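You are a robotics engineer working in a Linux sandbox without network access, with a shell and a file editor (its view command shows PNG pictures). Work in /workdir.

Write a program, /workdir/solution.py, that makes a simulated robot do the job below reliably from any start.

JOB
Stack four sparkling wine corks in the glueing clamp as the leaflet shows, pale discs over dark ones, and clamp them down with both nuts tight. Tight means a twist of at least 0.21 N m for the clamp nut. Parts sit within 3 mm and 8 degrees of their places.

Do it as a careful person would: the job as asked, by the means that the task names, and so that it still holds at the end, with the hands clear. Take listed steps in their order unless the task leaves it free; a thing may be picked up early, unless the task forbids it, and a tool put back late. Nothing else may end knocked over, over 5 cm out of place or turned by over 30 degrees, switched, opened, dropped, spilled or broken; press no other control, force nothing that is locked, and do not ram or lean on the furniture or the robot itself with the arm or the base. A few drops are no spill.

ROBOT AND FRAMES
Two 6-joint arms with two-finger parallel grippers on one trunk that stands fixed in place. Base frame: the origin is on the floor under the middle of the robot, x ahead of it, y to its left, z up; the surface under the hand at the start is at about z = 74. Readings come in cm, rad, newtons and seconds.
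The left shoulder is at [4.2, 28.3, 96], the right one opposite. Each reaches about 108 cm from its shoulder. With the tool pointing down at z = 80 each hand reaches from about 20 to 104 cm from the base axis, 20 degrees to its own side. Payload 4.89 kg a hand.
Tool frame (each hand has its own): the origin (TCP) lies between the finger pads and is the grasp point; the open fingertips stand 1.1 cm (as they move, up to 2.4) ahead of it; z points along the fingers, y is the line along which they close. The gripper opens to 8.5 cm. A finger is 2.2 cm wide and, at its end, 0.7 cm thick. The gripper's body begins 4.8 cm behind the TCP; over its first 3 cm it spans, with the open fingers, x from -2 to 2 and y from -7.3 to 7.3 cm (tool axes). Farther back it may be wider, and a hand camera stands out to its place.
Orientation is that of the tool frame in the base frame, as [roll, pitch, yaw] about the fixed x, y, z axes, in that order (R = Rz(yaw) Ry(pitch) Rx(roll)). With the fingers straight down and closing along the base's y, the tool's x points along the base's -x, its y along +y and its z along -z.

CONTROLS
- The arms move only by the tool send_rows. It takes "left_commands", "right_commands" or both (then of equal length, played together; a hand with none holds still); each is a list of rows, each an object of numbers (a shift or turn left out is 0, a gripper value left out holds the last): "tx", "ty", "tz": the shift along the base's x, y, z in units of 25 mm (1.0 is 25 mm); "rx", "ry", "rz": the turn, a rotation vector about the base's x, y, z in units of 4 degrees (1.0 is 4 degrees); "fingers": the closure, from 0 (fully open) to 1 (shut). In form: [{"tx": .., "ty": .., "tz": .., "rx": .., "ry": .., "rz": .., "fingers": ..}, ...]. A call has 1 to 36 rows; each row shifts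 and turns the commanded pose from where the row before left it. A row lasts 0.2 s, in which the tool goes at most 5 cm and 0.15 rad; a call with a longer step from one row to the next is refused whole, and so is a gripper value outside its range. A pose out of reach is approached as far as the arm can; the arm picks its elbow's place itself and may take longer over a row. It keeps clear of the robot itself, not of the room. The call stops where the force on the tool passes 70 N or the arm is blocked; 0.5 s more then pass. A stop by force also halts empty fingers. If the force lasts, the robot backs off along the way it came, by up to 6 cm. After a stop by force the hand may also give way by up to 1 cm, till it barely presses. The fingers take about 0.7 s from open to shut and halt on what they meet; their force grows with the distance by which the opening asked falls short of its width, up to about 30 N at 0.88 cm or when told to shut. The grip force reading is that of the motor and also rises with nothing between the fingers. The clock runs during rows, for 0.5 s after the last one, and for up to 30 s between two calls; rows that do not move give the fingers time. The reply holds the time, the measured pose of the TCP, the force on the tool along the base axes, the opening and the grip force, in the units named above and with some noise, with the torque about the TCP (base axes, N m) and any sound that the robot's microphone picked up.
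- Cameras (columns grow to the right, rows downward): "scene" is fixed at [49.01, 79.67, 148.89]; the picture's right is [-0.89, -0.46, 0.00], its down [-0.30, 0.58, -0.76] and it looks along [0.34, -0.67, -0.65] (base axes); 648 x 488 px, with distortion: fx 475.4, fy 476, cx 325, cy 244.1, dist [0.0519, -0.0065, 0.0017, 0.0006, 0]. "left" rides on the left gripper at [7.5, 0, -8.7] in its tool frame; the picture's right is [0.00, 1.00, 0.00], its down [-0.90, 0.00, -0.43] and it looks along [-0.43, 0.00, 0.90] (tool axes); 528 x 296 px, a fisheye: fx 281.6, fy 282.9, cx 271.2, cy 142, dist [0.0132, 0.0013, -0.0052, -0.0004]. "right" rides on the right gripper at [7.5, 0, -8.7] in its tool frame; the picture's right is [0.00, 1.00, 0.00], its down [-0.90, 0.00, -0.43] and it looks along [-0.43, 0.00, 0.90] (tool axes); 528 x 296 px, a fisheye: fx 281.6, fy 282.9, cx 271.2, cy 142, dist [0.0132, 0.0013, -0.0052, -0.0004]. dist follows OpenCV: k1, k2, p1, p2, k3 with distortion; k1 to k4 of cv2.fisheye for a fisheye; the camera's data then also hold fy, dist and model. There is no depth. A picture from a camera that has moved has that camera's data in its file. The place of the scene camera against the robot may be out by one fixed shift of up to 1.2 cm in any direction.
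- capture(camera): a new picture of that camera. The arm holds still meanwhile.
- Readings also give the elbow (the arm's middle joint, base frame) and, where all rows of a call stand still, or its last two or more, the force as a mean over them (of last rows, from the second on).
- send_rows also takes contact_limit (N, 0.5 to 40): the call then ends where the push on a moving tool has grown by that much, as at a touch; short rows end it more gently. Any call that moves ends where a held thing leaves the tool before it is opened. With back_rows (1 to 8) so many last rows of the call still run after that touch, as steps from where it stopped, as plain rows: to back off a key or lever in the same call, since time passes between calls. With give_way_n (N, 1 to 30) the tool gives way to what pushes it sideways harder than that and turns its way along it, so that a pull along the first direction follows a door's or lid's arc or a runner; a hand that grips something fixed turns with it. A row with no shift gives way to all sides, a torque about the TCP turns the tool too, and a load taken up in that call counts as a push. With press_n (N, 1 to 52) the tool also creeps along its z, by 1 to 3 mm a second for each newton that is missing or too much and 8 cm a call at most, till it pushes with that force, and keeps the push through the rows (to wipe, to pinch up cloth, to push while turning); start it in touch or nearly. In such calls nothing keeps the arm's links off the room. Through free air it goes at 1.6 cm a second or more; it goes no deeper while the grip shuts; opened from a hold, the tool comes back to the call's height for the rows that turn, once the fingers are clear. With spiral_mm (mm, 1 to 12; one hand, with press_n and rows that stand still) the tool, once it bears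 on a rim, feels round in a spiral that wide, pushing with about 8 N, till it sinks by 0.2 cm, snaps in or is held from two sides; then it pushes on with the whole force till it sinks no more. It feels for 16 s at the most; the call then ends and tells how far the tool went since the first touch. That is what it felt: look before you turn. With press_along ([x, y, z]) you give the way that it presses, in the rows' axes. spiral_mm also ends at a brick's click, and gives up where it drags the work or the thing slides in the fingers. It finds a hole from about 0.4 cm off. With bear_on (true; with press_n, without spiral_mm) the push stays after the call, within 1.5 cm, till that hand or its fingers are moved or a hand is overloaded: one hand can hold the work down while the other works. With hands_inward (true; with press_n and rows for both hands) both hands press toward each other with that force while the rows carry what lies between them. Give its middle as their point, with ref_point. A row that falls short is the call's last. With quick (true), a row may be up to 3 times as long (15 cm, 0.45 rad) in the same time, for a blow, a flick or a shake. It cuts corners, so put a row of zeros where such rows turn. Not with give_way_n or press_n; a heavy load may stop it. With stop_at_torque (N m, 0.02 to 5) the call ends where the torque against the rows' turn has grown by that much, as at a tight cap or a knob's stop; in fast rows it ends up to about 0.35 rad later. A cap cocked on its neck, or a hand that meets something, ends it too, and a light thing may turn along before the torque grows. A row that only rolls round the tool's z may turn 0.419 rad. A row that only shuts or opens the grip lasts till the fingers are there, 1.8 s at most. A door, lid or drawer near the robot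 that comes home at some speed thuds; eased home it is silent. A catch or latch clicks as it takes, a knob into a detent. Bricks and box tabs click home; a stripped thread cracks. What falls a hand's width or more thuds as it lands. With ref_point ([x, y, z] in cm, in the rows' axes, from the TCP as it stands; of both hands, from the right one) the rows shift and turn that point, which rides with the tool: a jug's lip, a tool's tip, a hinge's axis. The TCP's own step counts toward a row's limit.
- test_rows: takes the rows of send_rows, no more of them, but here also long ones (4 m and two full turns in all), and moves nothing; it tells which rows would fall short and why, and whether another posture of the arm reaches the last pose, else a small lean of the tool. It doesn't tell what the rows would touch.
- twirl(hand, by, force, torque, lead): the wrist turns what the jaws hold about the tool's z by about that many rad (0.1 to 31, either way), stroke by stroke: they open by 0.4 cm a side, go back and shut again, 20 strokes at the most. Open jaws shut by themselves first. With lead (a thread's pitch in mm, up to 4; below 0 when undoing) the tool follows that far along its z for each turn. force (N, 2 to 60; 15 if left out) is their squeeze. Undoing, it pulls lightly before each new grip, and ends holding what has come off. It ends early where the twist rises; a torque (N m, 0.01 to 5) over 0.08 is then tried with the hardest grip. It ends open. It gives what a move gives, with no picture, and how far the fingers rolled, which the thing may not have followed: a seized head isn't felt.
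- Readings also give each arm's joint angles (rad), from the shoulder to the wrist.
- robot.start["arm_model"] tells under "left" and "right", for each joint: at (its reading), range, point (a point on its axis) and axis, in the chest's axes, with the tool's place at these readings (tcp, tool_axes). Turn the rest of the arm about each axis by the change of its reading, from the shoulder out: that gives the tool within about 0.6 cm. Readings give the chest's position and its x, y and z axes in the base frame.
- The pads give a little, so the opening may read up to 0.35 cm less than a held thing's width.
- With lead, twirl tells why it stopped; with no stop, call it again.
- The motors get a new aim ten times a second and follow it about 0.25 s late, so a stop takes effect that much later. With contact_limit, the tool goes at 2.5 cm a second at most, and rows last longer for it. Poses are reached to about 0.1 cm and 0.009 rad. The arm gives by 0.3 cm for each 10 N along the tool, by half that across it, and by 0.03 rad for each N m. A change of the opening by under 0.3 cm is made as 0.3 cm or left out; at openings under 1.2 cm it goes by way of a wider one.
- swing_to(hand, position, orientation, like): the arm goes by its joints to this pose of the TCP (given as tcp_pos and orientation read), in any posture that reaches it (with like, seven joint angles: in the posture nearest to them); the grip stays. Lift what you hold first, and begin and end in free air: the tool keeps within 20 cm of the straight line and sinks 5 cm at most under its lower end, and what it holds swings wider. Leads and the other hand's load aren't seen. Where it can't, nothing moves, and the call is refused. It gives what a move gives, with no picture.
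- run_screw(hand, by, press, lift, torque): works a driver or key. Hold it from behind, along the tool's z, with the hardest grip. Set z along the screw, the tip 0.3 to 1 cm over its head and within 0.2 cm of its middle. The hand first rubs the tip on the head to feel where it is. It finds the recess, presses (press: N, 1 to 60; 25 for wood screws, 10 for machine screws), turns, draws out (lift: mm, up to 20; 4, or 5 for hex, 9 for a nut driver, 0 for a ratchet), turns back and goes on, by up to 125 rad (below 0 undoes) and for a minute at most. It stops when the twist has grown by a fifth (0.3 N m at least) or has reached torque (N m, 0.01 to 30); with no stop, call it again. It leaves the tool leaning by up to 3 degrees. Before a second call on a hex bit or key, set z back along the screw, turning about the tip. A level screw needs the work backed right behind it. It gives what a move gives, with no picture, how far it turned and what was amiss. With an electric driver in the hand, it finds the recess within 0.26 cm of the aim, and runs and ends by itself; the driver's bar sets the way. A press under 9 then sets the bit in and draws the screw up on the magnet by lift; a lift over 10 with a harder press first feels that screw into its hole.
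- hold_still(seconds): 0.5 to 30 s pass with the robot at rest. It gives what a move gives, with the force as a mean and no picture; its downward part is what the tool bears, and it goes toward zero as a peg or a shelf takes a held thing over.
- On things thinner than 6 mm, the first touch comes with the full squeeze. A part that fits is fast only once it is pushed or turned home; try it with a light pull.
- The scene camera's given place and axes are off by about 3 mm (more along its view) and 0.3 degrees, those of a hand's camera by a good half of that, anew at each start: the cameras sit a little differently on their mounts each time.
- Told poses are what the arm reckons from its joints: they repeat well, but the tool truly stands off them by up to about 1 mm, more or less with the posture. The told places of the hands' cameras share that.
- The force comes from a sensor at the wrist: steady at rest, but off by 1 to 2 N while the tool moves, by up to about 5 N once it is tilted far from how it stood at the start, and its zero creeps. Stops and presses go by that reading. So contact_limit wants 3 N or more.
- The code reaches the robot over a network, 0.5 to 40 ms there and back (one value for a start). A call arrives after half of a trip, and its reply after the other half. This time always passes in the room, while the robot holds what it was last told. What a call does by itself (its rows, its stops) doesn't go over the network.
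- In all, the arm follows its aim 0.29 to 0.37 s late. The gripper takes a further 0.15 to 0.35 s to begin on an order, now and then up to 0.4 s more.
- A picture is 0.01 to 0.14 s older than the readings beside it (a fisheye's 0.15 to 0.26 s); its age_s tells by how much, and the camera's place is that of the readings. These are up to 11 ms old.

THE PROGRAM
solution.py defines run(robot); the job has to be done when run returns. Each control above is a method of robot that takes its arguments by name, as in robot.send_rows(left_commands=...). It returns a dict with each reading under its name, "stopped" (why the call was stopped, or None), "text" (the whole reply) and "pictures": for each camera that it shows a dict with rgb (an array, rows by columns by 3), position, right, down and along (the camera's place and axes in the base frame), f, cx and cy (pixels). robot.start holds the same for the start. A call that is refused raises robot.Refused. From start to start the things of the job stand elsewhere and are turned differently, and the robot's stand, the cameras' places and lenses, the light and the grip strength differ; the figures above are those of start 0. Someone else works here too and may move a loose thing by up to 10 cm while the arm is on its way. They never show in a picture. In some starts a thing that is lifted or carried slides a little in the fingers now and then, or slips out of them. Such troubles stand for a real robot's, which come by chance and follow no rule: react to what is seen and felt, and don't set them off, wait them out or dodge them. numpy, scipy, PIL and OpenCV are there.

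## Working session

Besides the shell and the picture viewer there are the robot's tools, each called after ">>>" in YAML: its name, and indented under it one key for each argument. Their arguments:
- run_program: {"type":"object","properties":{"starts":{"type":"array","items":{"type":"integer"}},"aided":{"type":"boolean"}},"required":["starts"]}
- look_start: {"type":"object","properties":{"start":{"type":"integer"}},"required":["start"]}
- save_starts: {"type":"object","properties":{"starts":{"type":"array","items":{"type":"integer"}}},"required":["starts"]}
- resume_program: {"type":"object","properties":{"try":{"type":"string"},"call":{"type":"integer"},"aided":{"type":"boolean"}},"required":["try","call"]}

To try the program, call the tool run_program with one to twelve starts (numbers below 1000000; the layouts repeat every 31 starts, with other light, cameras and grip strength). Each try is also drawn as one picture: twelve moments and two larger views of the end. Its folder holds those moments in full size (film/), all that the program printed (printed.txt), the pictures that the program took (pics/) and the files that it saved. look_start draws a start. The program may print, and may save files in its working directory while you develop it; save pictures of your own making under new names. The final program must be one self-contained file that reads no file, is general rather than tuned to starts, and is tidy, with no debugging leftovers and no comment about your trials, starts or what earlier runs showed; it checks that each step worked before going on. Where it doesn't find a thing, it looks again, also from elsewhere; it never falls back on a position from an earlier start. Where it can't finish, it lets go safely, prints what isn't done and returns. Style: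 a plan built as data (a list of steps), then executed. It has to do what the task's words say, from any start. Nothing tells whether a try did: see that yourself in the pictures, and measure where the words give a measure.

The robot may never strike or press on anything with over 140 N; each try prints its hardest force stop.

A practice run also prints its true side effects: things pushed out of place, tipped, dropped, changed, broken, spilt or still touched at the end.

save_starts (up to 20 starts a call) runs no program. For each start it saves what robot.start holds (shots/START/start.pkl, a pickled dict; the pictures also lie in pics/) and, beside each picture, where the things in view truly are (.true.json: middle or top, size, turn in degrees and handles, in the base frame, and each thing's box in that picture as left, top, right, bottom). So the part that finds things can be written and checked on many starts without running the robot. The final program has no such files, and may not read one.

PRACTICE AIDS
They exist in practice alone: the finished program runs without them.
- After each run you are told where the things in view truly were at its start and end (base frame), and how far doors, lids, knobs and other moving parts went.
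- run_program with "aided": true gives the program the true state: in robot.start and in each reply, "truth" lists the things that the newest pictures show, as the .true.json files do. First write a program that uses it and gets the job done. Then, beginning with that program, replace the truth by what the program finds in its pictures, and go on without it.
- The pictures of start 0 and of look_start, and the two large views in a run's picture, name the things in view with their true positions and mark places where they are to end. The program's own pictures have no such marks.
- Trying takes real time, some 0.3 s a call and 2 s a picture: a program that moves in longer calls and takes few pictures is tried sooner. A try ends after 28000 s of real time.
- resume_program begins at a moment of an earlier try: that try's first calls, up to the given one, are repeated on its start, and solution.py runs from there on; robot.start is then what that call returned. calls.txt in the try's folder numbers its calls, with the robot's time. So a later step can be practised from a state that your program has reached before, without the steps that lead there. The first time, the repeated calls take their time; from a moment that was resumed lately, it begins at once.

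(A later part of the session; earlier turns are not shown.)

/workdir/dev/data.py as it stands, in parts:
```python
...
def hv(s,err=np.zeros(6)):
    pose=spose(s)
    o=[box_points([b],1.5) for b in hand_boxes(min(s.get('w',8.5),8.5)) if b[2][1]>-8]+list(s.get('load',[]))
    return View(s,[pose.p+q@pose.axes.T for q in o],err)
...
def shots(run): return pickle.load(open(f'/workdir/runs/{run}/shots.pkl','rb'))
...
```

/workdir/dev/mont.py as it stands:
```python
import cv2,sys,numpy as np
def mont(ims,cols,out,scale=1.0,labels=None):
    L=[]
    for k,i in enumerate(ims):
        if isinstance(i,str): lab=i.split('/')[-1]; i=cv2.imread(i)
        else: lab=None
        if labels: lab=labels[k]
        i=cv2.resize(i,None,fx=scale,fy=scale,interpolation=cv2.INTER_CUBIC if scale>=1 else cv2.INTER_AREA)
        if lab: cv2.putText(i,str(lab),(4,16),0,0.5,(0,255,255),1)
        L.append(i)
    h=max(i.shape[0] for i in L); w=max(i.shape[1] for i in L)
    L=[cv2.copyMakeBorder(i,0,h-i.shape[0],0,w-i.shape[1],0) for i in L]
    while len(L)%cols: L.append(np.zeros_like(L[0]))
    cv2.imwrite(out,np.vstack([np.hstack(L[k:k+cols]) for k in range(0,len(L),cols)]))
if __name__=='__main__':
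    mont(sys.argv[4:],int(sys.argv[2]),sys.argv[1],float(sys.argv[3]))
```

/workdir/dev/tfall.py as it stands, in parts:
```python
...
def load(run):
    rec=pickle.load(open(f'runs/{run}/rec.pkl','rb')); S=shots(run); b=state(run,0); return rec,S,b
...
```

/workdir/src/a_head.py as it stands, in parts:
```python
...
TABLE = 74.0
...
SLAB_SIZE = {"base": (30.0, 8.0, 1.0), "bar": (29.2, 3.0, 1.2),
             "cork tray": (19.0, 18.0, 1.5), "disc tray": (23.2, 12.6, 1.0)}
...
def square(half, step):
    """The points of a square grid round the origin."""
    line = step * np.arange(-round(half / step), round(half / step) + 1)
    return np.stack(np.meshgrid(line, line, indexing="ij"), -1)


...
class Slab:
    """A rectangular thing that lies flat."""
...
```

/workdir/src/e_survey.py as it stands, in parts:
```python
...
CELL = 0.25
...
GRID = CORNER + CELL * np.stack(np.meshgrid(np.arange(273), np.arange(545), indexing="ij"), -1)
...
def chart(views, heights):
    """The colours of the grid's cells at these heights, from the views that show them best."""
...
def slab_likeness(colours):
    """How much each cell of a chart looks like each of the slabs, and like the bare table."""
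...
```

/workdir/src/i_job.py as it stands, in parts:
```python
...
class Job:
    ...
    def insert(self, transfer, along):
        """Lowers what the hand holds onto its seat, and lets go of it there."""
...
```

```bash
cd /workdir && cat src/f_reach* src/g_hand*
```

```text
# ---------------------------------------------------------------- reach and room

WRIST_ASIDE = 13.35
WRIST_LINK = 10.0
LONGEST_SPAN = 80.6
WIDEST_ROLL = 162.0
LINK_RADIUS = 6.0

# The room that is kept beside things and from the end of reach: as a rule, and where nothing else will do.
MARGINS = (0.4, 0.05)


def grown(heights, radius):
    """The heights spread out by about this radius."""
    steps = round(radius / CELL)
    corners = round(0.414 * steps)
    heights = cv2.dilate(heights, np.ones((2 * corners + 1, 2 * corners + 1), np.uint8))
    return cv2.dilate(heights, round_kernel(CELL), iterations=steps - corners)


class Relief:
    """The heights of all that stands on the table, but for the things, cages and studs left out."""

    def __init__(self, bench, without=(), margin=MARGINS[0]):
        self.heights, self.margin = bench.fixed.astype(np.float32), margin
        for slab in bench.slabs.values():
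            if slab not in without:
                self.add_slab(slab)
        for xy in bench.pedestals():
            self.add_round(xy, PEDESTAL_RADIUS, PEDESTAL_TOP)
        for part in bench.parts:
            if part not in without:
                self.add_round(part.xy, max(distance(point, part.xy) for point in part.body()), part.top + 0.2)
        if "base" in bench.slabs and bench.base not in without:
            self.add_clamp(bench, without)

    def add(self, xy, extent, outside, top):
        (x0, x1), (y0, y1) = cells([xy - extent - 1.0, xy + extent + 1.0])
        window = self.heights[x0:x1, y0:y1]
        np.maximum(window, np.where(outside(GRID[x0:x1, y0:y1]) < self.margin, top, TABLE), out=window)

    def add_round(self, xy, radius, top):
        self.add(xy, radius, lambda points: np.linalg.norm(points - xy, axis=-1) - radius, top)

    def add_slab(self, slab):
        extent = math.hypot(*slab.size[:2]) / 2
        if slab.kind == "cork tray":
            self.add(slab.xy, extent, slab.outside, CORK_TRAY_FLOOR)
            self.add(slab.xy, extent, lambda points: np.abs(slab.outside(points) + 0.5) - 0.5, slab.top)
        else:
            self.add(slab.xy, extent, slab.outside, slab.top)

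    def add_clamp(self, bench, without):
        for along, stack in zip(CAGES, bench.stacks):
            if along not in without:
                for sign in itertools.product((-1, 1), repeat=2):
                    self.add_round(bench.base.point(*(np.multiply(sign, PIN_OFFSET) + [along, 0])), 0.2, PIN_TOP + 0.2)
                for kind in stack:
                    self.add_round(bench.base.point(along), GRIP[kind][0] / 2, SEAT[kind] + HEIGHT[kind])
        for along in STUDS:
            if along not in without:
                self.add_round(bench.base.point(along), 1.5 if bench.bar_on else 0.4, STUD_TOP + 0.3)
        if bench.bar_on:
            self.add_slab(seated(bench.base, "bar", 0.0))

    def add_arm(self, arm, pose):
        for point in (*arm.links(pose), pose.p, (pose.p + pose.wrist) / 2, pose.p + pose.axes @ CAMERA_PLACE):
            self.add_round(point[:2], LINK_RADIUS, TALL)
        return self

    @cached_property
    def wide(self):
        """The heights with room to spare, for travelling."""
        return grown(self.heights, 1.0) + 0.8

    @cached_property
    def widest(self):
        """The heights that the middles of the arm's links must stay above."""
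        return grown(self.heights, LINK_RADIUS) + LINK_RADIUS

    def under(self, pose, shape, travelling=False):
        """The room under a shape that rides on the tool."""
        return height_above(self.wide if travelling else self.heights, pose.p + shape @ pose.axes.T)


def height_above(heights, points):
    return float((points[:, 2] - heights[cells(points)]).min())


@dataclass(eq=False)
class Arm:
    """The geometry of an arm; its wrist lies aside of its plane, toward the robot's middle."""
    shoulder: np.ndarray

    def facing(self, wrist):
        offset = wrist[:2] - self.shoulder[:2]
        return bearing(offset) + np.sign(self.shoulder[1]) * math.degrees(math.asin(WRIST_ASIDE / math.hypot(*offset)))

    def links(self, pose):
        """Points in the wrist's three joints and in the forearm."""
        wrist = pose.wrist
        (x, y), (a, b, c) = heading(self.facing(wrist)), pose.axes[:, 2]
        second = wrist - WRIST_LINK * unit(np.array([-c * x, -c * y, a * x + b * y]))
        first = second + np.sign(self.shoulder[1]) * WRIST_ASIDE * np.array([-y, x, 0.0])
        return np.array([wrist, second, first, *(first + share * (self.shoulder - first) for share in (0.1, 0.2))])

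    def roll(self, pose):
        """About how far the wrist is rolled from its middle position."""
        return wrap(pose.yaw - self.facing(pose.wrist))

    def unwound(self, pose):
        """The same pose, its yaw counted as the wrist has to roll to it."""
        return replace(pose, yaw=self.facing(pose.wrist) + self.roll(pose))

    def slack(self, pose):
        """How much longer the arm could stretch in this pose; below zero where it is out of reach."""
        wrist, second, first = self.links(pose)[:3]
        roll = math.degrees(math.acos(np.clip((second - wrist) @ pose.axes[:, 0] / WRIST_LINK, -1.0, 1.0)))
        return LONGEST_SPAN - float(np.linalg.norm(first - self.shoulder)) if roll < WIDEST_ROLL else -99.0

    def ease(self, pose, relief, travelling=False):
        """How far the arm stays within its reach, and its links clear of things."""
        leeway = 0.6 if travelling else MARGINS[0] - relief.margin
        return min(self.slack(pose) + leeway, height_above(relief.widest, self.links(pose)))

    def room(self, pose, relief, shape, travelling=False):
        """The same with this shape on its tool."""
        ease = self.ease(pose, relief, travelling)
        return ease if ease < -1.0 else min(ease, relief.under(pose, shape, travelling))

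    def drawn_in(self, pose, slack):
        """The pose, taken toward the shoulder if it has less slack than this."""
        by = np.clip(slack - self.slack(pose), 0.0, slack + 4.0)
        return pose.shifted(by * unit(self.shoulder[:2] - pose.wrist[:2]))

    def route(self, start, goal, relief, shape):
        """The corners of a clear and low way from one pose to the other. Near either, less room will do."""
        def passable(pose, near):
            return self.ease(pose, relief, True) >= least_ease and (relief.under(pose, shape, True) >= 0.0 or any(
                distance(pose.p, end.p) < near and relief.under(pose, shape) >= least for end, least in tight.items()))

        start, goal = self.unwound(start), self.unwound(goal)
        least_ease = min(0.0, *(self.ease(end, relief, True) - 0.05 for end in (start, goal)))
        tight = {end: min(0.0, relief.under(end, shape) - 0.05) for end in (start, goal)}
        detours = sorted(itertools.product((-1, 0, 2, 4.5, 7, 10, 14), (-0.4, 2, 4, 7, 14)), key=sum)
        for near, (rise, slack) in itertools.product((2.5, 15.0), detours):
            ends = [pose if rise < 0 else pose.at(max(start.p[2], goal.p[2]) + rise) for pose in (start, goal)]
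            corners = [start, *(self.drawn_in(pose, slack) for pose in ends), goal]
            legs = list(zip(corners, corners[1:]))
            if all(passable(pose, near) for a, b in legs for pose in a.way_to(b, 1.5)):
                return [b for a, b in legs if np.linalg.norm(b.p - a.p) > 0.01] or [goal]
        raise Trouble("there is no clear way for the hand")

# ---------------------------------------------------------------- moving the hands

MOST_ROWS = 36
ROW_SHIFT = 2.5
ROW_TURN = 4.0
STILL = {"tx": 0.0}


class Hand:
    """An arm with its gripper and camera. Both hands share the newest readings."""

    def __init__(self, robot, side, readings):
        self.robot, self.side, self.readings = robot, side, readings
        self.arm = Arm(np.add(robot.start["arm_model"][side]["point"][0], robot.start["chest position"]))
        self.mount_error = np.zeros(6)
        self.base = None
        self.held = None
        self.load = []
        self.offset = np.zeros(3)
        self.origin = None

    def reading(self, name):
        return np.array(self.readings[f"{self.side}_{name}"], float)

    @property
    def width(self):
        return float(self.reading("grip_width"))

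    @property
    def axes(self):
        return Rotation.from_euler("xyz", self.reading("orientation")).as_matrix()

    @property
    def pose(self):
        axes = self.axes
        yaw = bearing(axes[:, 1]) - 90
        lean = bearing([-axes[2, 2], axes[:2, 2] @ heading(yaw)])
        return self.arm.unwound(Pose(self.reading("tcp_pos"), yaw, lean))

    def shape(self, opening=None):
        """Points on the hand and its load, in the tool frame."""
        points = hand_points(round(min(self.width, FULL_OPENING) if opening is None else opening, 1))
        return np.concatenate([points, *self.load])

    def rows(self, way):
        """The rows that lead through these poses, from where the hand is."""
        rows, p, axes = [], self.reading("tcp_pos"), self.axes
        for pose in way:
            turn = Rotation.from_matrix(pose.axes @ axes.T).as_rotvec(degrees=True)
            values = [*(pose.p - p) / ROW_SHIFT, *turn / ROW_TURN]
            rows.append(dict(zip(("tx", "ty", "tz", "rx", "ry", "rz"), map(float, values))))
            p, axes = pose.p, pose.axes
        return rows

    def call(self, control, **arguments):
        """Calls a control of the robot and tells why it stopped, if it did."""
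        self.readings.update(getattr(self.robot, control)(**arguments))
        stopped = self.readings["stopped"]
        if stopped and "left the tool" in stopped:
            self.held, self.load = None, []
            raise Trouble("the part slipped out of the fingers")
        return stopped

    def send(self, rows, **options):
        for first in range(0, len(rows), MOST_ROWS):
            stopped = self.call("send_rows", **{f"{self.side}_commands": rows[first:first + MOST_ROWS]}, **options)
            if stopped:
                return stopped
        return None

    def move(self, *corners, opening=None):
        """Goes through these poses, pausing at each, and comes to rest in the last."""
        for ahead in (corners, corners[-1:]):
            way = [self.pose]
            for corner in ahead:
                way += way[-1].way_to(self.arm.unwound(corner), 4.0)
                way.append(way[-1])
            rows = self.rows(way[1:]) + [STILL]
            if opening is not None:
                rows[0]["fingers"] = 1.0 - opening / FULL_OPENING
            stopped = self.send(rows)
            off = np.linalg.norm(self.pose.p - way[-1].p)
            if stopped or not 0.4 < off < 2.0:
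                break
        if stopped or off > 0.6:
            raise Trouble(f"the {self.side} hand did not arrive: {stopped or 'it fell short'}")

    def travel(self, goal, relief, opening=None):
        shape = np.concatenate([self.shape(), self.shape(opening)])
        self.move(*self.arm.route(self.pose, goal, relief, shape), opening=opening)

    def lift(self, height):
        """Goes up till the fingertips and the load are above this height, straight as far as the arm reaches."""
        pose = self.pose
        goal = pose.shifted(z=height - (pose.p + self.shape() @ pose.axes.T)[:, 2].min())
        if goal.p[2] > pose.p[2]:
            self.send(self.rows(pose.way_to(goal, 4.0)))
            self.move(self.arm.drawn_in(goal, 0.5))

    def feel(self, goal, straight):
        """Comes down to the pose, the last so much straight, till it meets something; tells how far short."""
        goal = self.arm.unwound(goal)
        corner = goal.at(min(goal.p[2] + straight, self.pose.p[2]))
        self.send(self.rows(self.pose.way_to(corner, 0.5) + corner.way_to(goal, 0.4)), contact_limit=6.0)
        return float(np.linalg.norm(self.pose.p - goal.p))

    def work_in(self, goal):
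        """Feels round for the opening and presses on gently; tells how far the hand stays above the pose."""
        self.send([STILL] * 3, press_n=8.0, press_along=[0.0, 0.0, -1.0], spiral_mm=3.5)
        return self.pose.p[2] - goal.p[2]

    def touch(self, pose, within, force=3.0):
        """Comes down slowly past the pose till it pushes so hard; tells how far above the pose that was."""
        above = pose.shifted(z=within)
        self.move(above)
        self.send(self.rows(above.way_to(pose.shifted(z=-within), 0.08)), contact_limit=force)
        excess = self.pose.p[2] - pose.p[2]
        self.move(above)
        return excess

    def grip(self, width):
        self.send([{"fingers": float(np.clip(1.0 - width / FULL_OPENING, 0.0, 1.0))}])

    def hold(self, thing):
        """Shuts the fingers on the thing. One that has fallen may settle between them."""
        width = grip_width(thing, self.pose.yaw)
        least, most = (HEIGHT["pad"] - 0.2, width + 0.4) if thing.tilt else (width - 0.16, width + 0.16)
        self.grip(0.0)
        if not least <= self.width <= most:
            raise Trouble(f"the fingers did not shut on the {thing.kind}")
        self.carry(thing)

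    def carry(self, thing):
        pose = self.pose
        self.held, self.load = thing, [(thing.body() - pose.p) @ pose.axes]
        self.offset = (at_height(thing.xy, thing.foot) - pose.p) @ pose.axes * [1.0, 0.0, 1.0]

    def placing(self, thing, pose):
        """The pose, shifted so that what the hand holds comes to stand where this thing does."""
        return pose if thing.tilt else replace(pose, p=at_height(thing.xy, thing.foot) - pose.axes @ self.offset)

    def release(self, opening=None):
        self.grip(opening or self.width + GRIP_PLAY)
        self.held, self.load = None, []

    def back_out(self):
        self.release(GAUGE_OPENING)
        self.lift(STUD_TOP + MOUTH_GAP)

    def rise(self, by):
        self.move(self.pose.shifted(z=by))

    def look(self, past=()):
        """A view from the hand's camera, which leaves out the hand itself and these things."""
        picture = self.robot.capture(camera=self.side)["pictures"][self.side]
        pose = self.pose
        outlines = [box_points([box], 1.5) for box in hand_boxes(min(self.width, FULL_OPENING)) if box[2][1] > -8.0]
        own = [pose.p + points @ pose.axes.T for points in outlines + self.load]
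        return View(picture, own + [thing.body() for thing in past], self.mount_error)


def slide(hands, slab, goal):
    """The hands take the slab that they hold along the table."""
    count = 2 + math.ceil(max(distance(slab.point(along), goal.point(along)) for along in STUDS) / 0.8)
    commands = {}
    for hand in hands:
        pose = hand.pose
        spot = slab.local(pose.p[:2])
        way = [Pose(at_height(step.point(*spot), pose.p[2]), pose.yaw + step.yaw - slab.yaw, pose.lean)
               for step in slab.way_to(goal, min(count, MOST_ROWS))]
        commands[f"{hand.side}_commands"] = hand.rows(way)
    hands[0].call("send_rows", **commands)
```

```bash
cd /workdir && cat dev/dry.py dev/drysyn.py dev/fault2.py dev/wrap.py; cat tmp/syn1.txt | grep -v " ok" | head -30
```

```text
"""kinematic dry run of the whole PLAN on the benches of earlier runs (no pictures, perfect arms)"""
import sys; sys.path.insert(0,'/workdir/dev')
from data import *
import solution as so, os
from multiprocessing import Pool
so.note=lambda *a:None
class Robot:
    class Refused(Exception): pass
    def __init__(s,n):
        s.start=pickle.load(open(f'/workdir/shots/{n}/start.pkl','rb')); s.r={k:v for k,v in s.start.items() if k.startswith(('left_','right_'))}; s.rows=0
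    def send_rows(s,**k):
        for h in('left','right'):
            for row in k.get(h+'_commands',[]):
                s.rows+=1
                d=np.array([row.get(a,0) for a in('tx','ty','tz')])*2.5; w=np.array([row.get(a,0) for a in('rx','ry','rz')])*4
                assert np.linalg.norm(d)<=5 and np.linalg.norm(w)<=8.59,(d,w)
                s.r[h+'_tcp_pos']=np.array(s.r[h+'_tcp_pos'])+d
                s.r[h+'_orientation']=(Rotation.from_rotvec(w,degrees=True)*Rotation.from_euler('xyz',s.r[h+'_orientation'])).as_euler('xyz')
                if 'fingers' in row: s.r[h+'_grip_width']=8.5*(1-row['fingers'])
        return dict(s.r,stopped=None)
    def twirl(s,**k): return dict(s.r,stopped='torque asked for')
def one(run):
    n=int(run.split('start')[1])%31; R=Robot(n); St=pickle.load(open(f'/workdir/runs/{run}/states.pkl','rb')); k=sorted(St)[1]
    real=state(run,k); stats=dict(routes=0,tight=[],first=True); out=[]
    def bsurvey(s,views):
        if stats['first']: s.__dict__.update(real.__dict__); stats['first']=False
    def hold(s,thing): R.r[s.side+'_grip_width']=s.readings[s.side+'_grip_width']=grip_width(thing,s.pose.yaw); s.carry(thing)
    so.Bench.survey=bsurvey; so.Hand.look=lambda s,past=():None; so.Hand.hold=hold
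    so.Job.slab_seen=lambda s,h,slab,*a:slab; so.Job.part_below=staticmethod(lambda h,p:p)
    so.search=lambda v,p,*a:(p,1.); so.adjust=lambda v,t,*a:(t,1.,np.zeros(6))
    so.Job.gap_under_nut=lambda s,a,f=GAP:(f(s,a),0.)[1]
    def touch(s,pose,within,force=3.): s.move(pose.shifted(z=within)); return 0.
    so.Hand.touch=touch
    def route(s,start,goal,relief,shape):
        try: r=ROUTE(s,start,goal,relief,shape)
        except Trouble:
            for e in(start,goal):
                pts=e.p+shape@e.axes.T; k=(pts[:,2]-relief.wide[cells(pts)]).argmin()
                out.append(f'   {e.p} y{e.yaw:.0f} l{e.lean:.0f} slack {s.slack(e):.1f} links {height_above(relief.widest,s.links(e)):.1f} wide {relief.under(e,shape,True):.1f} tight {relief.under(e,shape):.1f} at {pts[k]} tool {shape[k]}')
            pickle.dump((s,start,goal,relief,shape),open(f'/workdir/tmp/route{n}.pkl','wb')); raise
        stats['routes']+=1; c=[s.unwound(start)]+r
        m=min(height_above(relief.heights,p.p+shape@p.axes.T) for a,b in zip(c,c[1:]) for p in a.way_to(b,.5))
        if m<-.05: out.append(f'  TOUCH {m:.1f} {cur[0]} {start} {goal}')
        return r
    so.Arm.route=route
    job=Job(R); cur=['']; t0=time.time()
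    for step in PLAN:
        cur[0]=step.words
        try: step.action(job,*step.arguments)
        except Trouble as e: out.append(f'  TROUBLE {step.words}: {e}'); break
    return '\n'.join([f"{run} L{n} rows {R.rows} routes {stats['routes']} {time.time()-t0:.0f}s"]+out)
ROUTE=so.Arm.route; GAP=so.Job.gap_under_nut
if __name__=='__main__':
    runs={}
    for r in sorted(glob.glob('/workdir/runs/*/states.pkl')):
        r=r.split('/')[-2]
        if r[:3] not in('022','023','026') and len(pickle.load(open(f'/workdir/runs/{r}/states.pkl','rb')))>2: runs[int(r.split('start')[1])%31]=r
    todo=[runs[int(a)] for a in sys.argv[1:]] or [runs[k] for k in sorted(runs)]
    with Pool(2) as P:
        for r in P.imap(one,todo): print(r,flush=True)
"""dry runs on jittered layouts: drysyn.py FIRST LAST [procs]"""
import sys; sys.path.insert(0,'/workdir/dev')
import dry
from dry import *
RUNS={}
for r in sorted(glob.glob('/workdir/runs/02[5-9]*/states.pkl')+glob.glob('/workdir/runs/020*/states.pkl')):
    r=r.split('/')[-2]
    if r[:3] not in('026',) and len(pickle.load(open(f'/workdir/runs/{r}/states.pkl','rb')))>2: RUNS[int(r.split('start')[1])%31]=r
STATE=dry.state
def jitter(b,rng):
    def gap(a,c):
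        pa,pc=a.body()[:,:2],c.body()[:,:2]
        return min(c.outside(pa).min() if isinstance(c,Slab) else (np.linalg.norm(pa-c.xy,axis=1)-1.5).min(), a.outside(pc).min() if isinstance(a,Slab) else 99)
    free=[p for p in b.parts if p.foot==TABLE]
    for rnd in range(2):
      for t in list(b.slabs.values())+free:
        for n in range(20):
            ch=np.array([*rng.normal(0,2.0,2),rng.normal(0,7)]); m=t.moved(ch); pts=m.body()[:,:2]
            if pts[:,0].min()<min(61.5,t.body()[:,0].min()) or pts[:,1].min()<-39 or pts[:,1].max()>62 or (grown(b.fixed.astype('f4'),1.5)[cells(pts)]>TABLE).any(): continue
            if all(gap(m,o)>min(2.5,gap(t,o)) for o in list(b.slabs.values())+free if o is not t):
                for p in b.parts:
                    if p.foot>TABLE and isinstance(t,Slab) and 'tray' in t.kind and t.outside(p.xy)<0: p.p=at_height(m.point(*t.local(p.xy)),p.foot); p.__dict__.pop('middle',None)
                t.__dict__.pop('middle',None); t.__dict__.pop('axis',None); t.__dict__.update({k:v for k,v in vars(m).items() if k in('xy','p') or k=='yaw' and isinstance(t,Slab)}); break
    return b
def bench(seed):
    run=RUNS[sorted(RUNS)[seed%len(RUNS)]]; St=pickle.load(open(f'/workdir/runs/{run}/states.pkl','rb'))
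    return run,jitter(STATE(run,sorted(St)[1]),np.random.default_rng(seed))
def syn(seed):
    run,b=bench(seed); dry.state=lambda *a:b
    try: return f'seed {seed} '+one(run)
    except Exception as e: return f'seed {seed} {run} CRASH {e!r}'
if __name__=='__main__':
    seeds=range(int(sys.argv[1]),int(sys.argv[2])) if ',' not in sys.argv[1] else [int(a) for a in sys.argv[1].split(',') if a]
    with Pool(int(sys.argv[3]) if len(sys.argv)>3 else 2) as P:
        for r in P.imap(syn,seeds): print(r,flush=True)

# dev only: lets pads, nuts and the bar fall, at the lift or on the way
def _faults(job,robot):
    rng=np.random.default_rng(int(robot.start['left_tcp_pos'][0]*100)+1)
    left={'pad':3,'nut':1,'bar':int(rng.random()<.6)}; take=Job.take; done=set()
    def take_(s,t):
        take(s,t); k=t.source.thing.kind; h=t.hand; b=s.bench
        key=(k,b.wanted(k) if k!='bar' else 0)
        if not left.get(k) or key in done or s.setbacks or t.target.thing.foot<76 or rng.random()<.15: return
        left[k]-=1; done.add(key)
        p=h.pose; rel=Relief(b); sh=np.concatenate([h.shape(),h.shape(6.0)]); mode='way' if rng.random()<.5 else 'lift'
        if mode=='way':
            way=[p]
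            for c in h.arm.route(p,t.place.shifted(z=t.target.rise),rel,sh): way+=way[-1].way_to(h.arm.unwound(c),4.0)
            rows=(h.rows(way[1:])[:30]+[dict(STILL) for _ in range(5)]); i=int(rng.integers(0,max(len(rows)-6,1)))
        else:
            for n in range(200):
                g=replace(p.shifted(rng.normal(0,1.2,2),rng.uniform(0,1)),lean=float(np.clip(p.lean+(k!='bar')*rng.choice([-1,1])*rng.uniform(0 if n>100 else 25,70),-56,45)))
                if all(h.arm.room(q,rel,sh)>.3 for q in p.way_to(g,2.0)): break
            else: g=p.shifted(z=.1)
            rows=h.rows(p.way_to(g,2.0))+[dict(STILL) for _ in range(5)]; i=len(rows)-5
        rows[i]['fingers']=.4; h.held,h.load=None,[]; h.send(rows); note('DROP',k,mode,i,len(rows),p.p,h.pose.p)
        raise Trouble('DROP '+k)
    Job.take=take_
_run0=_run
def _run(robot): _faults(None,robot); _run0(robot)


_run=run; STATES={}
def note(*a): SPY.log('NOTE',*[round(float(x),2) if isinstance(x,(float,np.floating)) else x for x in a])
def _hook(robot):
    global SPY
    SPY=Spy(robot); init=Job.__init__; perf=perform
    def __init__(s,r): init(s,r); SPY.hands={h.side:h for h in s.hands}; SPY.job=s
    Job.__init__=__init__
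    def perform_(job,step,troubles):
        SPY.log('STEP',step.words,'call',SPY.n)
        b=job.bench; thing=lambda t:dict(vars(t))
        STATES[SPY.n]=dict(step=step.words,slabs=[thing(t) for t in b.slabs.values()],parts=[thing(t) for t in b.parts],stacks=copy.deepcopy(b.stacks),bar_on=b.bar_on,nuts_on=list(b.nuts_on),rim=b.rim,fixed=b.fixed,err=[h.mount_error for h in job.hands])
        return perf(job,step,troubles)
    globals()['perform']=perform_
    ti=Trouble.__init__
    def tinit(s,*a): Exception.__init__(s,*a); SPY.log('TROUBLE',*a)
    Trouble.__init__=tinit
    return SPY
def run(robot):
    spy=_hook(robot)
    try: _run(spy)
    finally: spy.save(); _pickle.dump(STATES,open('states.pkl','wb')); print('calls',spy.n,'clock',spy.last['clock'],'shots',len(spy.shots))
seed 4 025_start4 L4 rows 2064 routes 88 15s
seed 5 025_start5 L5 rows 2057 routes 90 16s
seed 6 029_start37 L6 rows 2063 routes 90 14s
seed 7 025_start7 L7 rows 1978 routes 83 14s
seed 8 029_start39 L8 rows 1917 routes 83 13s
seed 9 027_start40 L9 rows 2399 routes 112 38s
seed 10 025_start10 L10 rows 2289 routes 105 32s
seed 11 025_start11 L11 rows 2209 routes 100 30s
seed 12 025_start12 L12 rows 2020 routes 86 20s
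seed 13 027_start44 L13 rows 1975 routes 85 28s
seed 14 027_start45 L14 rows 1881 routes 81 14s
seed 15 027_start46 L15 rows 2010 routes 88 17s
seed 16 027_start47 L16 rows 2368 routes 102 27s
seed 17 027_start48 L17 rows 2067 routes 88 17s
seed 18 029_start49 L18 rows 2082 routes 90 17s
  TOUCH -24.6 find the clamp and the parts Pose(p=array([ 60.71, -43.27, 106.33]), yaw=np.float64(-0.033956549408426184), lean=-1.6917452190891106e-19) Pose(p=array([ 38., -27., 102.]), yaw=0.0, lean=0.0)
seed 19 027_start50 L19 rows 2390 routes 107 23s
seed 20 029_start51 L20 rows 2015 routes 88 16s
seed 21 027_start52 L21 rows 2283 routes 98 31s
seed 22 027_start53 L22 rows 1902 routes 81 14s
seed 23 029_start54 L23 rows 2148 routes 99 37s
seed 24 029_start55 L24 rows 2393 routes 107 26s
seed 25 027_start56 L25 rows 2348 routes 105 22s
seed 26 029_start57 L26 rows 1865 routes 83 21s
  TROUBLE lay the bar on the pads: the bar is out of reach
seed 27 029_start58 L27 rows 2324 routes 105 26s
seed 28 029_start59 L28 rows 1774 routes 81 15s
seed 29 029_start60 L29 rows 1998 routes 96 20s
seed 30 029_start61 L30 rows 2179 routes 103 22s
seed 31 025_start0 L0 rows 1910 routes 83 14s
```

```bash
cd /workdir && cp -r src tmp/src_ctx9a && cat dev/data.py && cat dev/spy.py && ls runs/030_start75 runs/030_start66 && cat dev/tright.py | head -30 && cat dev/mkresume.py
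```

```text
import sys; sys.path.insert(0,'/workdir/dev'); sys.path.insert(0,'/workdir')
from solution import *
from mont import mont
import pickle,glob,json,time
np.set_printoptions(precision=2,suppress=True,linewidth=180)
KIND={'cork body':'body','dark cork disc':'dark disc','pale cork disc':'pale disc','press pad':'pad','clamp nut':'nut'}
def spose(s):
    if 'R' in s:
        R=s['R']; yaw=bearing(R[:,1])-90
        return Pose(s['tcp'],yaw,math.degrees(math.atan2(R[:2,2]@heading(yaw),-R[2,2])))
    yaw=bearing(s['along']); return Pose(s['position']+np.r_[7.5*heading(yaw),-8.75],yaw)
def hv(s,err=np.zeros(6)):
    pose=spose(s)
    o=[box_points([b],1.5) for b in hand_boxes(min(s.get('w',8.5),8.5)) if b[2][1]>-8]+list(s.get('load',[]))
    return View(s,[pose.p+q@pose.axes.T for q in o],err)
def tparts(truth): return [Part(KIND[t['name']],np.array([*t['centre'][:2],t['foot_top_z'][0]])) for t in truth if t['name'] in KIND and t['tilt']<3]
def shots(run): return pickle.load(open(f'/workdir/runs/{run}/shots.pkl','rb'))
def draw(v,things,scale=2):
    im=cv2.resize(np.clip(v.rgb,0,255).astype('u1')[...,::-1],None,fx=scale,fy=scale,interpolation=cv2.INTER_CUBIC)
    for t in things:
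        for q in v.project(t.edges(v.origin)[0]):
            if abs(q).max()<3000: cv2.circle(im,tuple(int(a) for a in (q+.5)*scale),1,(0,0,255),-1)
    return im
def state(run,call):
    St=pickle.load(open(f'/workdir/runs/{run}/states.pkl','rb')); s=St[max(k for k in St if k<=call)]
    b=Bench(); b.slabs={t['kind']:Slab(**t) for t in s['slabs']}; b.parts=[Part(t['kind'],t['p'],t.get('tilt',0.),t.get('yaw',0.)) for t in s['parts']]
    for k in('stacks','bar_on','nuts_on','rim','fixed'): setattr(b,k,s[k])
    return b
def hvb(s,b):
    pose=spose(s)
    o=[box_points([x],1.5) for x in hand_boxes(min(s.get('w',8.5),8.5)) if x[2][1]>-8]+list(s.get('load',[]))
    return View(s,[pose.p+q@pose.axes.T for q in o]+[t.body() for t in b.mounted()],s['err'])
def masked(v,things,scale=2):
    im=draw(v,things,scale); m=cv2.resize(v.clear,None,fx=scale,fy=scale)<.5; im[m]=im[m]//2+np.array([0,0,60],'u1'); return im

import pickle as _pickle, sys as _sys, time as _time
np.set_printoptions(precision=2,suppress=True,linewidth=200)
class Spy:
    """dev only: logs every call and keeps the pictures."""
    def __init__(s,robot):
        s.r=robot; s.start=robot.start; s.Refused=robot.Refused; s.last=robot.start; s.shots=[]; s.n=0
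        s.f=open('log.txt','w'); s.truth=robot.start.get('truth'); s.hands={}
    def log(s,*a): print(*a,file=s.f,flush=True)
    def save(s): _pickle.dump(s.shots,open('shots.pkl','wb'))
    def who(s):
        f=_sys._getframe(2); names=[]
        while f and len(names)<4:
            n=f.f_code.co_name
            if n not in('call','send','<listcomp>','<genexpr>','<lambda>','run','_run','execute','<module>'): names.append(n)
            if n in('run','_run'): break
            f=f.f_back
        return '<'.join(names)
    def __getattr__(s,name):
        def call(**k):
            s.n+=1; who=s.who()
            try: r=getattr(s.r,name)(**k)
            except s.Refused as e: s.log(f'  #{s.n} {name} REFUSED {e}'); raise
            if r.get('truth'): s.truth=r['truth']
            if name=='capture':
                c=k['camera']; p=dict(r['pictures'][c]); p.update(name=who,cam=c,truth=r.get('truth'),n=s.n)
                if c!='scene':
                    p.update(tcp=np.array(s.last[c+'_tcp_pos']),R=Rotation.from_euler('xyz',s.last[c+'_orientation']).as_matrix(),w=s.last[c+'_grip_width'])
                    if c in s.hands: p.update(load=list(s.hands[c].load),err=np.array(s.hands[c].mount_error))
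                s.shots.append(p); s.log(f'  #{s.n} shot {len(s.shots)-1} {c} {who}')
            else:
                s.last=r
                for h in('left','right'):
                    if h+'_commands' in k or k.get('hand')==h:
                        R=Rotation.from_euler('xyz',r[h+'_orientation']).as_matrix(); yaw=wrap(bearing(R[:,1])-90)
                        lean=bearing([-R[2,2],R[:2,2]@heading(yaw)])
                        x=' '.join(f'{a}={b}' for a,b in k.items() if 'commands' not in a and a!='hand')
                        s.log(f"  #{s.n} t{r['clock']} {h[0]} {who} {len(k.get(h+'_commands',[]))}r {x} {r[h+'_tcp_pos']} y{yaw:.1f} l{lean:.1f} F{r[h+'_contact_force']} g{r[h+'_gripper_force']} w{r[h+'_grip_width']}"+(f" STOP {r['stopped'][:60]}" if r['stopped'] else '')+(f" rolled {r.get('fingers rolled')}" if name=='twirl' else ''))
            return r
        return call
runs/030_start66:
calls.txt
film
film.png
log.txt
pics
printed.txt
shots.pkl
solution.py
states.pkl

runs/030_start75:
log.txt
pics
printed.txt
solution.py
"""righting plans for given fallen parts, and for random rest poses"""
import sys; sys.path.insert(0,'/workdir/dev')
from data import *
class R: start=pickle.load(open('/workdir/shots/0/start.pkl','rb'))
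def mkjob(run,call):
    R.start=pickle.load(open(f'/workdir/shots/{int(run.split("start")[1])%31}/start.pkl','rb'))
    j=Job(R); j.bench=state(run,call); return j
def show(t): return f'{t.hand.side} all={t.source.yaws is ALL_YAWS} bite {t.source.thing.middle[2]-t.source.floor-.1:.1f} aside {t.source.aside} yaw {wrap(t.pick.yaw-t.source.thing.yaw):.0f} lean {t.pick.lean}->{t.place.lean} to {t.place.p}'
if __name__=='__main__':
  for run,kind,p,tilt,yaw in [('029_start59','body',(72.68,53.58,74.4),90,167.8),('029_start37','body',(78.85,41.33,74.4),90,82),('029_start39','dark disc',(80.33,-14.95,74),20,7.3),
    ('029_start33','dark disc',(82.9,-21.53,74),20,-15),('029_start51','pad',(85.9,-10.25,74),118,163.5),('029_start54','pale disc',(74.6,-6.6,74),20,23),('029_start57','body',(88.2,39.6,74.4),60,103)]:
    j=mkjob(run,9999); b=j.bench; b.parts=[q for q in b.parts if distance(q.xy,p)>2.5]; part=Part(kind,np.array(p,float),tilt,yaw); b.parts.append(part)
    t0=time.time()
    try: print(run,kind,show(j.planned(Planner.righting,part)),f'{time.time()-t0:.1f}s')
    except Trouble as e: print(run,e,f'{time.time()-t0:.1f}s')
"""mkresume.py RUN CALL 'python body using job' -> tmp/resume.py (append after spy, wrap)"""
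import sys,pickle,zlib,base64
run,call=sys.argv[1],int(sys.argv[2])
St=pickle.load(open(f'/workdir/runs/{run}/states.pkl','rb')); s=St[max(k for k in St if k<=call)]
for t in s['slabs']+s['parts']:
    for k in ('axis','middle'): t.pop(k,None)
blob=base64.b64encode(zlib.compress(pickle.dumps(s))).decode()
body='\n'.join('    '+l for l in sys.argv[3].split('\n'))
open('/workdir/tmp/resume.py','w').write(f'''
import zlib as _z, base64 as _b
def _run(robot):
    s=_pickle.loads(_z.decompress(_b.b64decode("{blob}")))
    job=Job(robot); b=job.bench; troubles=(Trouble,robot.Refused)
    b.slabs={{t['kind']:Slab(**t) for t in s['slabs']}}; b.parts=[Part(**t) for t in s['parts']]
    for k in('stacks','bar_on','nuts_on','rim','fixed'): setattr(b,k,s[k])
    for h,e in zip(job.hands,s['err']): h.mount_error=e
    rest=PLAN[[p.words for p in PLAN].index(s['step']):]
    def truth(*names): print([(t['name'][:5],t['centre'],t['tilt']) for t in SPY.truth if any(n in t['name'] for n in names)])
{body}
''')
print(s['step'])
```

```bash
cd /workdir && cat src/c_view* src/d_fit*
```

```text
# ---------------------------------------------------------------- pictures

TABLE_TINT = np.array([0.85, 0.99, 1.16])


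class View:
    """A picture from a hand's fisheye camera. The mount error (shift, turn) is in the camera's axes."""

    def __init__(self, picture, in_the_way, mount_error):
        self.picture = picture
        self.focus = np.array([picture["f"], picture["fy"]])
        self.centre = np.array([picture["cx"], picture["cy"]]) - 0.5
        left, _, right = np.linalg.svd([picture["right"], picture["down"], picture["along"]])
        self.told_axes = left @ right
        self.mount(mount_error)
        self.rgb = self.balanced(np.asarray(picture["rgb"], np.float32))
        tone = cv2.GaussianBlur(np.sqrt(self.rgb + 10.0), (0, 0), 0.8)
        self.slopes = [cv2.Sobel(tone, cv2.CV_32F, 1 - i, i, scale=1 / 8) for i in (0, 1)]
        self.clear = self.past(in_the_way)

    def mount(self, error):
        self.mount_error = error
        self.origin = np.asarray(self.picture["position"], float) + error[:3] @ self.told_axes
        self.axes = Rotation.from_rotvec(error[3:]).as_matrix() @ self.told_axes

    @staticmethod
    def balanced(rgb):
        """Takes the colour cast out, going by the blue table; what is overexposed stays white."""
        pixels = rgb[::4, ::4].reshape(-1, 3)
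        table = pixels[(pixels[:, 2] > 1.15 * pixels[:, 0]) & (pixels[:, 2] > 90) & (pixels[:, 2] < 245)]
        if len(table) < 200:
            return rgb
        gain = np.sqrt(TABLE_TINT / np.median(table / table.mean(1, keepdims=True), 0))
        return np.minimum(rgb * np.float32(gain / gain.min()), 255.0)

    def past(self, bodies):
        """The pixels that look past these bodies, each given by points."""
        clear = np.zeros(self.rgb.shape[:2], np.uint8)
        clear[2:-2, 2:-2] = 1
        for points in bodies:
            cv2.fillConvexPoly(clear, cv2.convexHull(np.round(self.project(points)).astype(np.int32)), 0)
        return cv2.erode(clear, np.ones((9, 9), np.uint8), borderValue=1).astype(np.float32)

    def project(self, points):
        local = (np.asarray(points, float) - self.origin) @ self.axes.T
        k1, k2, k3, k4 = self.picture["dist"]
        radius = np.hypot(local[..., 0], local[..., 1]) + 1e-9
        angle = np.arctan2(radius, local[..., 2])
        squared = angle * angle
        bent = angle * (1.0 + squared * (k1 + squared * (k2 + squared * (k3 + squared * k4))))
        return local[..., :2] * (bent / radius)[..., None] * self.focus + self.centre

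    @staticmethod
    def read(image, pixels):
        grid = np.clip(pixels, -100, 2000).astype(np.float32).reshape(len(pixels), -1, 2)
        values = cv2.remap(image, grid, None, cv2.INTER_LINEAR)
        return values.reshape(pixels.shape[:-1] + image.shape[2:])

    def colours(self, points):
        """The colours at these points, and whether the camera has a clear sight of them."""
        pixels = self.project(points)
        return self.read(self.rgb, pixels), self.read(self.clear, pixels) > 0.99

    def detail(self, points):
        """Pixels to a square cm of a level surface at these points."""
        offset = self.origin - points
        return self.focus[0] ** 2 * np.abs(offset[..., 2]) / np.linalg.norm(offset, axis=-1) ** 3

    def normals(self, points, directions):
        """The directions across these edges in the picture; outward where they run anticlockwise."""
        run = unit(self.project(points + 0.05 * directions) - self.project(points))
        return np.stack([-run[..., 1], run[..., 0]], -1)

    def slope(self, pixels, normals):
        """How fast the colour changes at these pixels along the normals."""
        return sum(self.read(self.slopes[i], pixels) * normals[..., i, None] for i in (0, 1))


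def tints(colour):
    """Warmth (red over blue), greenness and brightness of colours."""
    red, green, blue = np.moveaxis(colour, -1, 0)
    total = red + green + blue + 20.0
    return (red - blue) / total, (2 * green - red - blue) / total, total / 3


def ramp(value, low, high):
    return np.clip((value - low) / (high - low), 0.0, 1.0)


# ---------------------------------------------------------------- fitting shapes to edges

# The change of colour from a thing to the table round it: at its upper edges, and at its foot.
CONTRAST = {"base": ([0.0, -1.0, 1.0], [0.3, 0.6, 0.1]), "bar": ([-0.7, 0.0, 0.7], [-0.7, 0.0, 0.7])}


def support(view, thing, shifts):
    """For each shift of the thing, how well its edges show in the picture, from 0 to 1."""
    points, directions = thing.edges(view.origin)
    normals = view.normals(points, directions)
    pixels = view.project(points + at_height(shifts, 0.0)[:, None])
    across = np.linalg.norm(view.slope(pixels, normals), axis=-1)
    along = np.linalg.norm(view.slope(pixels, normals[:, ::-1] * [1, -1]), axis=-1)
    strength = np.maximum(across - 1.5 * along, 0.0)
    clear = view.read(view.clear, pixels) > 0.99
    return (clear * strength / (strength + 0.15)).sum(1) / np.maximum(clear.sum(1), 0.7 * len(points))


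def trace(view, thing, reach, bloom):
    """Finds the thing's edges within so many pixels: their pixels, normals and weights.

    Blur and glare make all edges lie outward by some pixels, the bloom.
    """
    points, directions = thing.edges(view.origin)
    normals = view.normals(points, directions)
    steps = bloom + np.arange(-reach, reach + 0.1, 0.25)
    pixels = view.project(points)[:, None] + steps[:, None] * normals[:, None]
    slope = view.slope(pixels, normals[:, None])
    if thing.kind in CONTRAST:
        strength = (slope * np.where(points[:, None, 2:] > thing.foot, *CONTRAST[thing.kind])).sum(-1)
    else:
        strength = np.linalg.norm(slope, axis=-1)
    best, rows = strength.argmax(1), np.arange(len(points))
    peak = strength[rows, best]
    crest = np.maximum(strength - 0.7 * peak[:, None], 0.0) * (np.abs(steps - steps[best, None]) <= 1.5)
    found = (crest[..., None] * pixels).sum(1) / (crest.sum(1)[:, None] + 1e-9)
    clear = view.read(view.clear, pixels).min(1) > 0.99
    weights = ramp(peak, 0.06, 0.25) * clear * (best > 0) * (best < len(steps) - 1)
    return points, found, normals, weights, clear


def gaps(view, thing, traced, change):
    """How many pixels the traced edges lie off those of the thing, were it shifted and turned so."""
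    points, found, normals = traced[:3]
    offset, (cosine, sine) = points[:, :2] - thing.xy, heading(change[2] * thing.has_yaw)
    moved = at_height(thing.xy + change[:2] + offset @ [[cosine, sine], [-sine, cosine]], points[:, 2])
    return ((view.project(moved) - found) * normals).sum(-1)


def adjust(views, things, reaches, leeway, mount_error=None):
    """Moves the things onto their edges in the views, and with a mount error to begin with, fits that too.

    Returns the things, the share of their visible edges that agree in the worst view, and the mount error.
    """
    count = len(things)
    spread = np.concatenate([np.tile([leeway, leeway, 3 * leeway], count), [0.5], [0.15] * 3, [0.003] * 3])
    extra = [0.0] if mount_error is None else [0.0, *mount_error]
    for reach in reaches:
        traces = [(view, i, trace(view, things[i], reach, extra[0])) for view in views for i in range(count)]

        def misfits(change):
            for view in views if mount_error is not None else ():
                view.mount(change[-6:])
            return [gaps(view, things[i], traced, change[3 * i:3 * i + 3]) + change[3 * count]
                    for view, i, traced in traces]

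        weights, clear = (np.concatenate([traced[i] for _, _, traced in traces]) for i in (3, 4))
        shown_in = np.concatenate([[views.index(view)] * len(traced[0]) for view, _, traced in traces])
        change = optimize.least_squares(
            lambda x: np.concatenate([np.concatenate(misfits(x)) * weights, 0.3 * x / spread[:len(x)]]),
            np.concatenate([np.zeros(3 * count), extra]), loss="soft_l1", f_scale=0.4, x_scale="jac",
            ftol=1e-4, max_nfev=20).x
        agreeing = (np.abs(np.concatenate(misfits(change))) < 1.0) & (weights > 0.3)
        share = (np.bincount(shown_in, agreeing) / np.maximum(np.bincount(shown_in, clear), 20)).min()
        things = [thing.moved(change[3 * i:3 * i + 3]) for i, thing in enumerate(things)]
        extra = change[3 * count:]
    return things, share, extra[1:]


def fit(views, thing, reaches, leeway=3.0):
    """The thing moved onto its edges in the views, and the share of them that agree."""
    things, share, _ = adjust(views, [thing], reaches, leeway)
    return things[0], share


def search(views, part, within, step=0.125):
    """The best place for the part within so far of where it is thought to be, and its support."""
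    shifts = square(within, step)
    scores, weight = np.zeros(shifts.shape[:2]), 1e-9
    for view in views:
        score = support(view, part, shifts.reshape(-1, 2)).reshape(scores.shape)
        if len(views) > 1:
            score = 0.2 * score + 0.8 * ndimage.maximum_filter(score, 3)
        scores, weight = scores + view.detail(part.p) * score, weight + view.detail(part.p)
    best = np.unravel_index(scores.argmax(), scores.shape)
    return part.moved(shifts[best]), float(scores[best] / weight)
```

```bash
cd /workdir && cat > tmp/slabscore.py <<'E'
import sys; sys.path.insert(0,'/workdir/dev')
from data import *
def scores(kind,likeness,bare):
    patch=square(17.0,2*CELL); S=[]
    for yaw in range(0,180,4):
        outside=Slab(kind,np.zeros(2),yaw).outside(patch)
        S.append(sum(cv2.filter2D(np.float32(im[::2,::2]),-1,np.float32(m/m.sum()),borderType=cv2.BORDER_CONSTANT) for im,m in((likeness,outside<0),(bare,np.abs(outside-1)<.7)))-1)
    S=np.array(S).max(0); p=np.unravel_index(S.argmax(),S.shape); xy=GRID[::2,::2][p]
    return S[p], S[np.linalg.norm(GRID[::2,::2]-xy,axis=-1)>14].max()
for run in sorted(glob.glob('/workdir/runs/030_*/shots.pkl')+glob.glob('/workdir/runs/027_*/shots.pkl')):
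    S=pickle.load(open(run,'rb')); idx=[i for i,s in enumerate(S) if 'look<survey' in s['name'] and 'inspect' not in s['name']]
    groups=[]; 
    for i in idx:
        if groups and len(groups[-1])<7 and groups[-1][-1]==i-1: groups[-1].append(i)
        else: groups.append([i])
    out=[]
    for g in [groups[0],groups[-1]]:
        V=[hv(S[i],S[i]['err']) for i in g]; L,bare=slab_likeness(chart(V,TABLE+.8))
        out.append(' '.join('%s %.2f/%.2f'%(k[:4],*scores(k,L[k],bare)) for k in SLAB_SIZE))
    print(run.split('/')[-2],' | '.join(out),flush=True)
E
python3 tmp/slabscore.py; tail -30 runs/030_start75/printed.txt
```

```text
027_start40 base 0.89/0.19 bar 0.92/0.44 cork 0.74/0.01 disc 0.92/0.32 | base 0.38/0.04 bar 0.40/0.39 cork 0.95/0.03 disc 0.93/0.33
027_start44 base 0.90/0.37 bar 0.88/0.44 cork 0.80/0.00 disc 0.92/0.31 | base 0.88/0.37 bar 0.87/0.43 cork 0.76/0.00 disc 0.92/0.33
027_start45 base 0.90/0.29 bar 0.82/0.44 cork 0.73/0.00 disc 0.92/0.32 | base 0.90/0.29 bar 0.82/0.44 cork 0.73/0.00 disc 0.92/0.32
027_start46 base 0.90/0.26 bar 0.94/0.42 cork 0.75/0.01 disc 0.92/0.33 | base 0.61/0.11 bar 0.97/0.43 cork 0.93/0.01 disc 0.94/0.33
027_start47 base 0.93/0.39 bar 0.93/0.44 cork 0.75/0.01 disc 0.91/0.31 | base 0.81/0.30 bar 0.94/0.42 cork 0.80/0.01 disc 0.92/0.32
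027_start48 base 0.92/0.39 bar 0.93/0.44 cork 0.75/0.01 disc 0.94/0.32 | base 0.92/0.39 bar 0.93/0.44 cork 0.75/0.01 disc 0.94/0.32
027_start50 base 0.90/0.27 bar 0.94/0.47 cork 0.79/0.00 disc 0.92/0.33 | base 0.90/0.38 bar 0.88/0.50 cork 0.76/0.00 disc 0.92/0.32
027_start52 base 0.93/0.39 bar 0.89/0.41 cork 0.73/0.00 disc 0.87/0.33 | base 0.88/0.38 bar 0.95/0.40 cork 0.77/0.00 disc 0.88/0.32
027_start53 base 0.87/0.19 bar 0.97/0.48 cork 0.77/0.01 disc 0.88/0.30 | base 0.87/0.19 bar 0.97/0.48 cork 0.77/0.01 disc 0.88/0.30
027_start55 base 0.88/0.38 bar 0.85/0.44 cork 0.76/0.00 disc 0.91/0.33 | base 0.20/0.04 bar 0.40/0.38 cork 0.92/0.03 disc 0.93/0.36
027_start56 base 0.92/0.40 bar 0.93/0.42 cork 0.73/0.02 disc 0.92/0.33 | base 0.93/0.40 bar 0.91/0.39 cork 0.79/0.02 disc 0.91/0.33
027_start57 base 0.89/0.35 bar 0.71/0.45 cork 0.80/0.00 disc 0.92/0.35 | base 0.55/0.20 bar 0.78/0.44 cork 0.95/0.00 disc 0.95/0.34
030_start63 base 0.84/0.20 bar 0.90/0.43 cork 0.70/0.01 disc 0.93/0.33 | base 0.66/0.13 bar 0.87/0.42 cork 0.81/0.01 disc 0.94/0.33
030_start64 base 0.92/0.37 bar 0.92/0.44 cork 0.74/0.00 disc 0.93/0.32 | base 0.15/0.02 bar 0.44/0.42 cork 0.88/0.01 disc 0.94/0.35
030_start66 base 0.85/0.40 bar 0.99/0.43 cork 0.79/0.00 disc 0.92/0.32 | base 0.59/0.24 bar 0.97/0.43 cork 0.91/0.00 disc 0.94/0.37
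030_start67 base 0.87/0.26 bar 0.89/0.44 cork 0.79/0.00 disc 0.93/0.33 | base 0.06/0.03 bar 0.43/0.38 cork 0.97/0.00 disc 0.93/0.37
030_start68 base 0.93/0.25 bar 0.94/0.39 cork 0.74/0.01 disc 0.89/0.33 | base 0.08/0.02 bar 0.44/0.37 cork 0.89/0.01 disc 0.94/0.38
030_start69 base 0.89/0.34 bar 0.91/0.45 cork 0.76/0.01 disc 0.92/0.31 | base 0.15/0.01 bar 0.41/0.37 cork 0.91/0.02 disc 0.94/0.35
030_start72 base 0.93/0.36 bar 0.89/0.44 cork 0.75/0.01 disc 0.91/0.35 | base 0.09/0.03 bar 0.39/0.37 cork 0.92/0.01 disc 0.93/0.48
030_start88 base 0.86/0.34 bar 0.78/0.44 cork 0.76/0.00 disc 0.92/0.32 | base 0.17/0.05 bar 0.40/0.40 cork 0.93/0.00 disc 0.94/0.40
put a pad into cage 2: the pad is not where it was
put a pad into cage 3: DROP pad
put a pad into cage 4: DROP pad
lay the bar on the pads: DROP bar
lay the bar on the pads: the base is not to be seen
lay the bar on the pads: the bar is out of reach
lay the bar on the pads: the bar is out of reach
lay the bar on the pads: the base is not to be seen
lay the bar on the pads: the bar is out of reach
```

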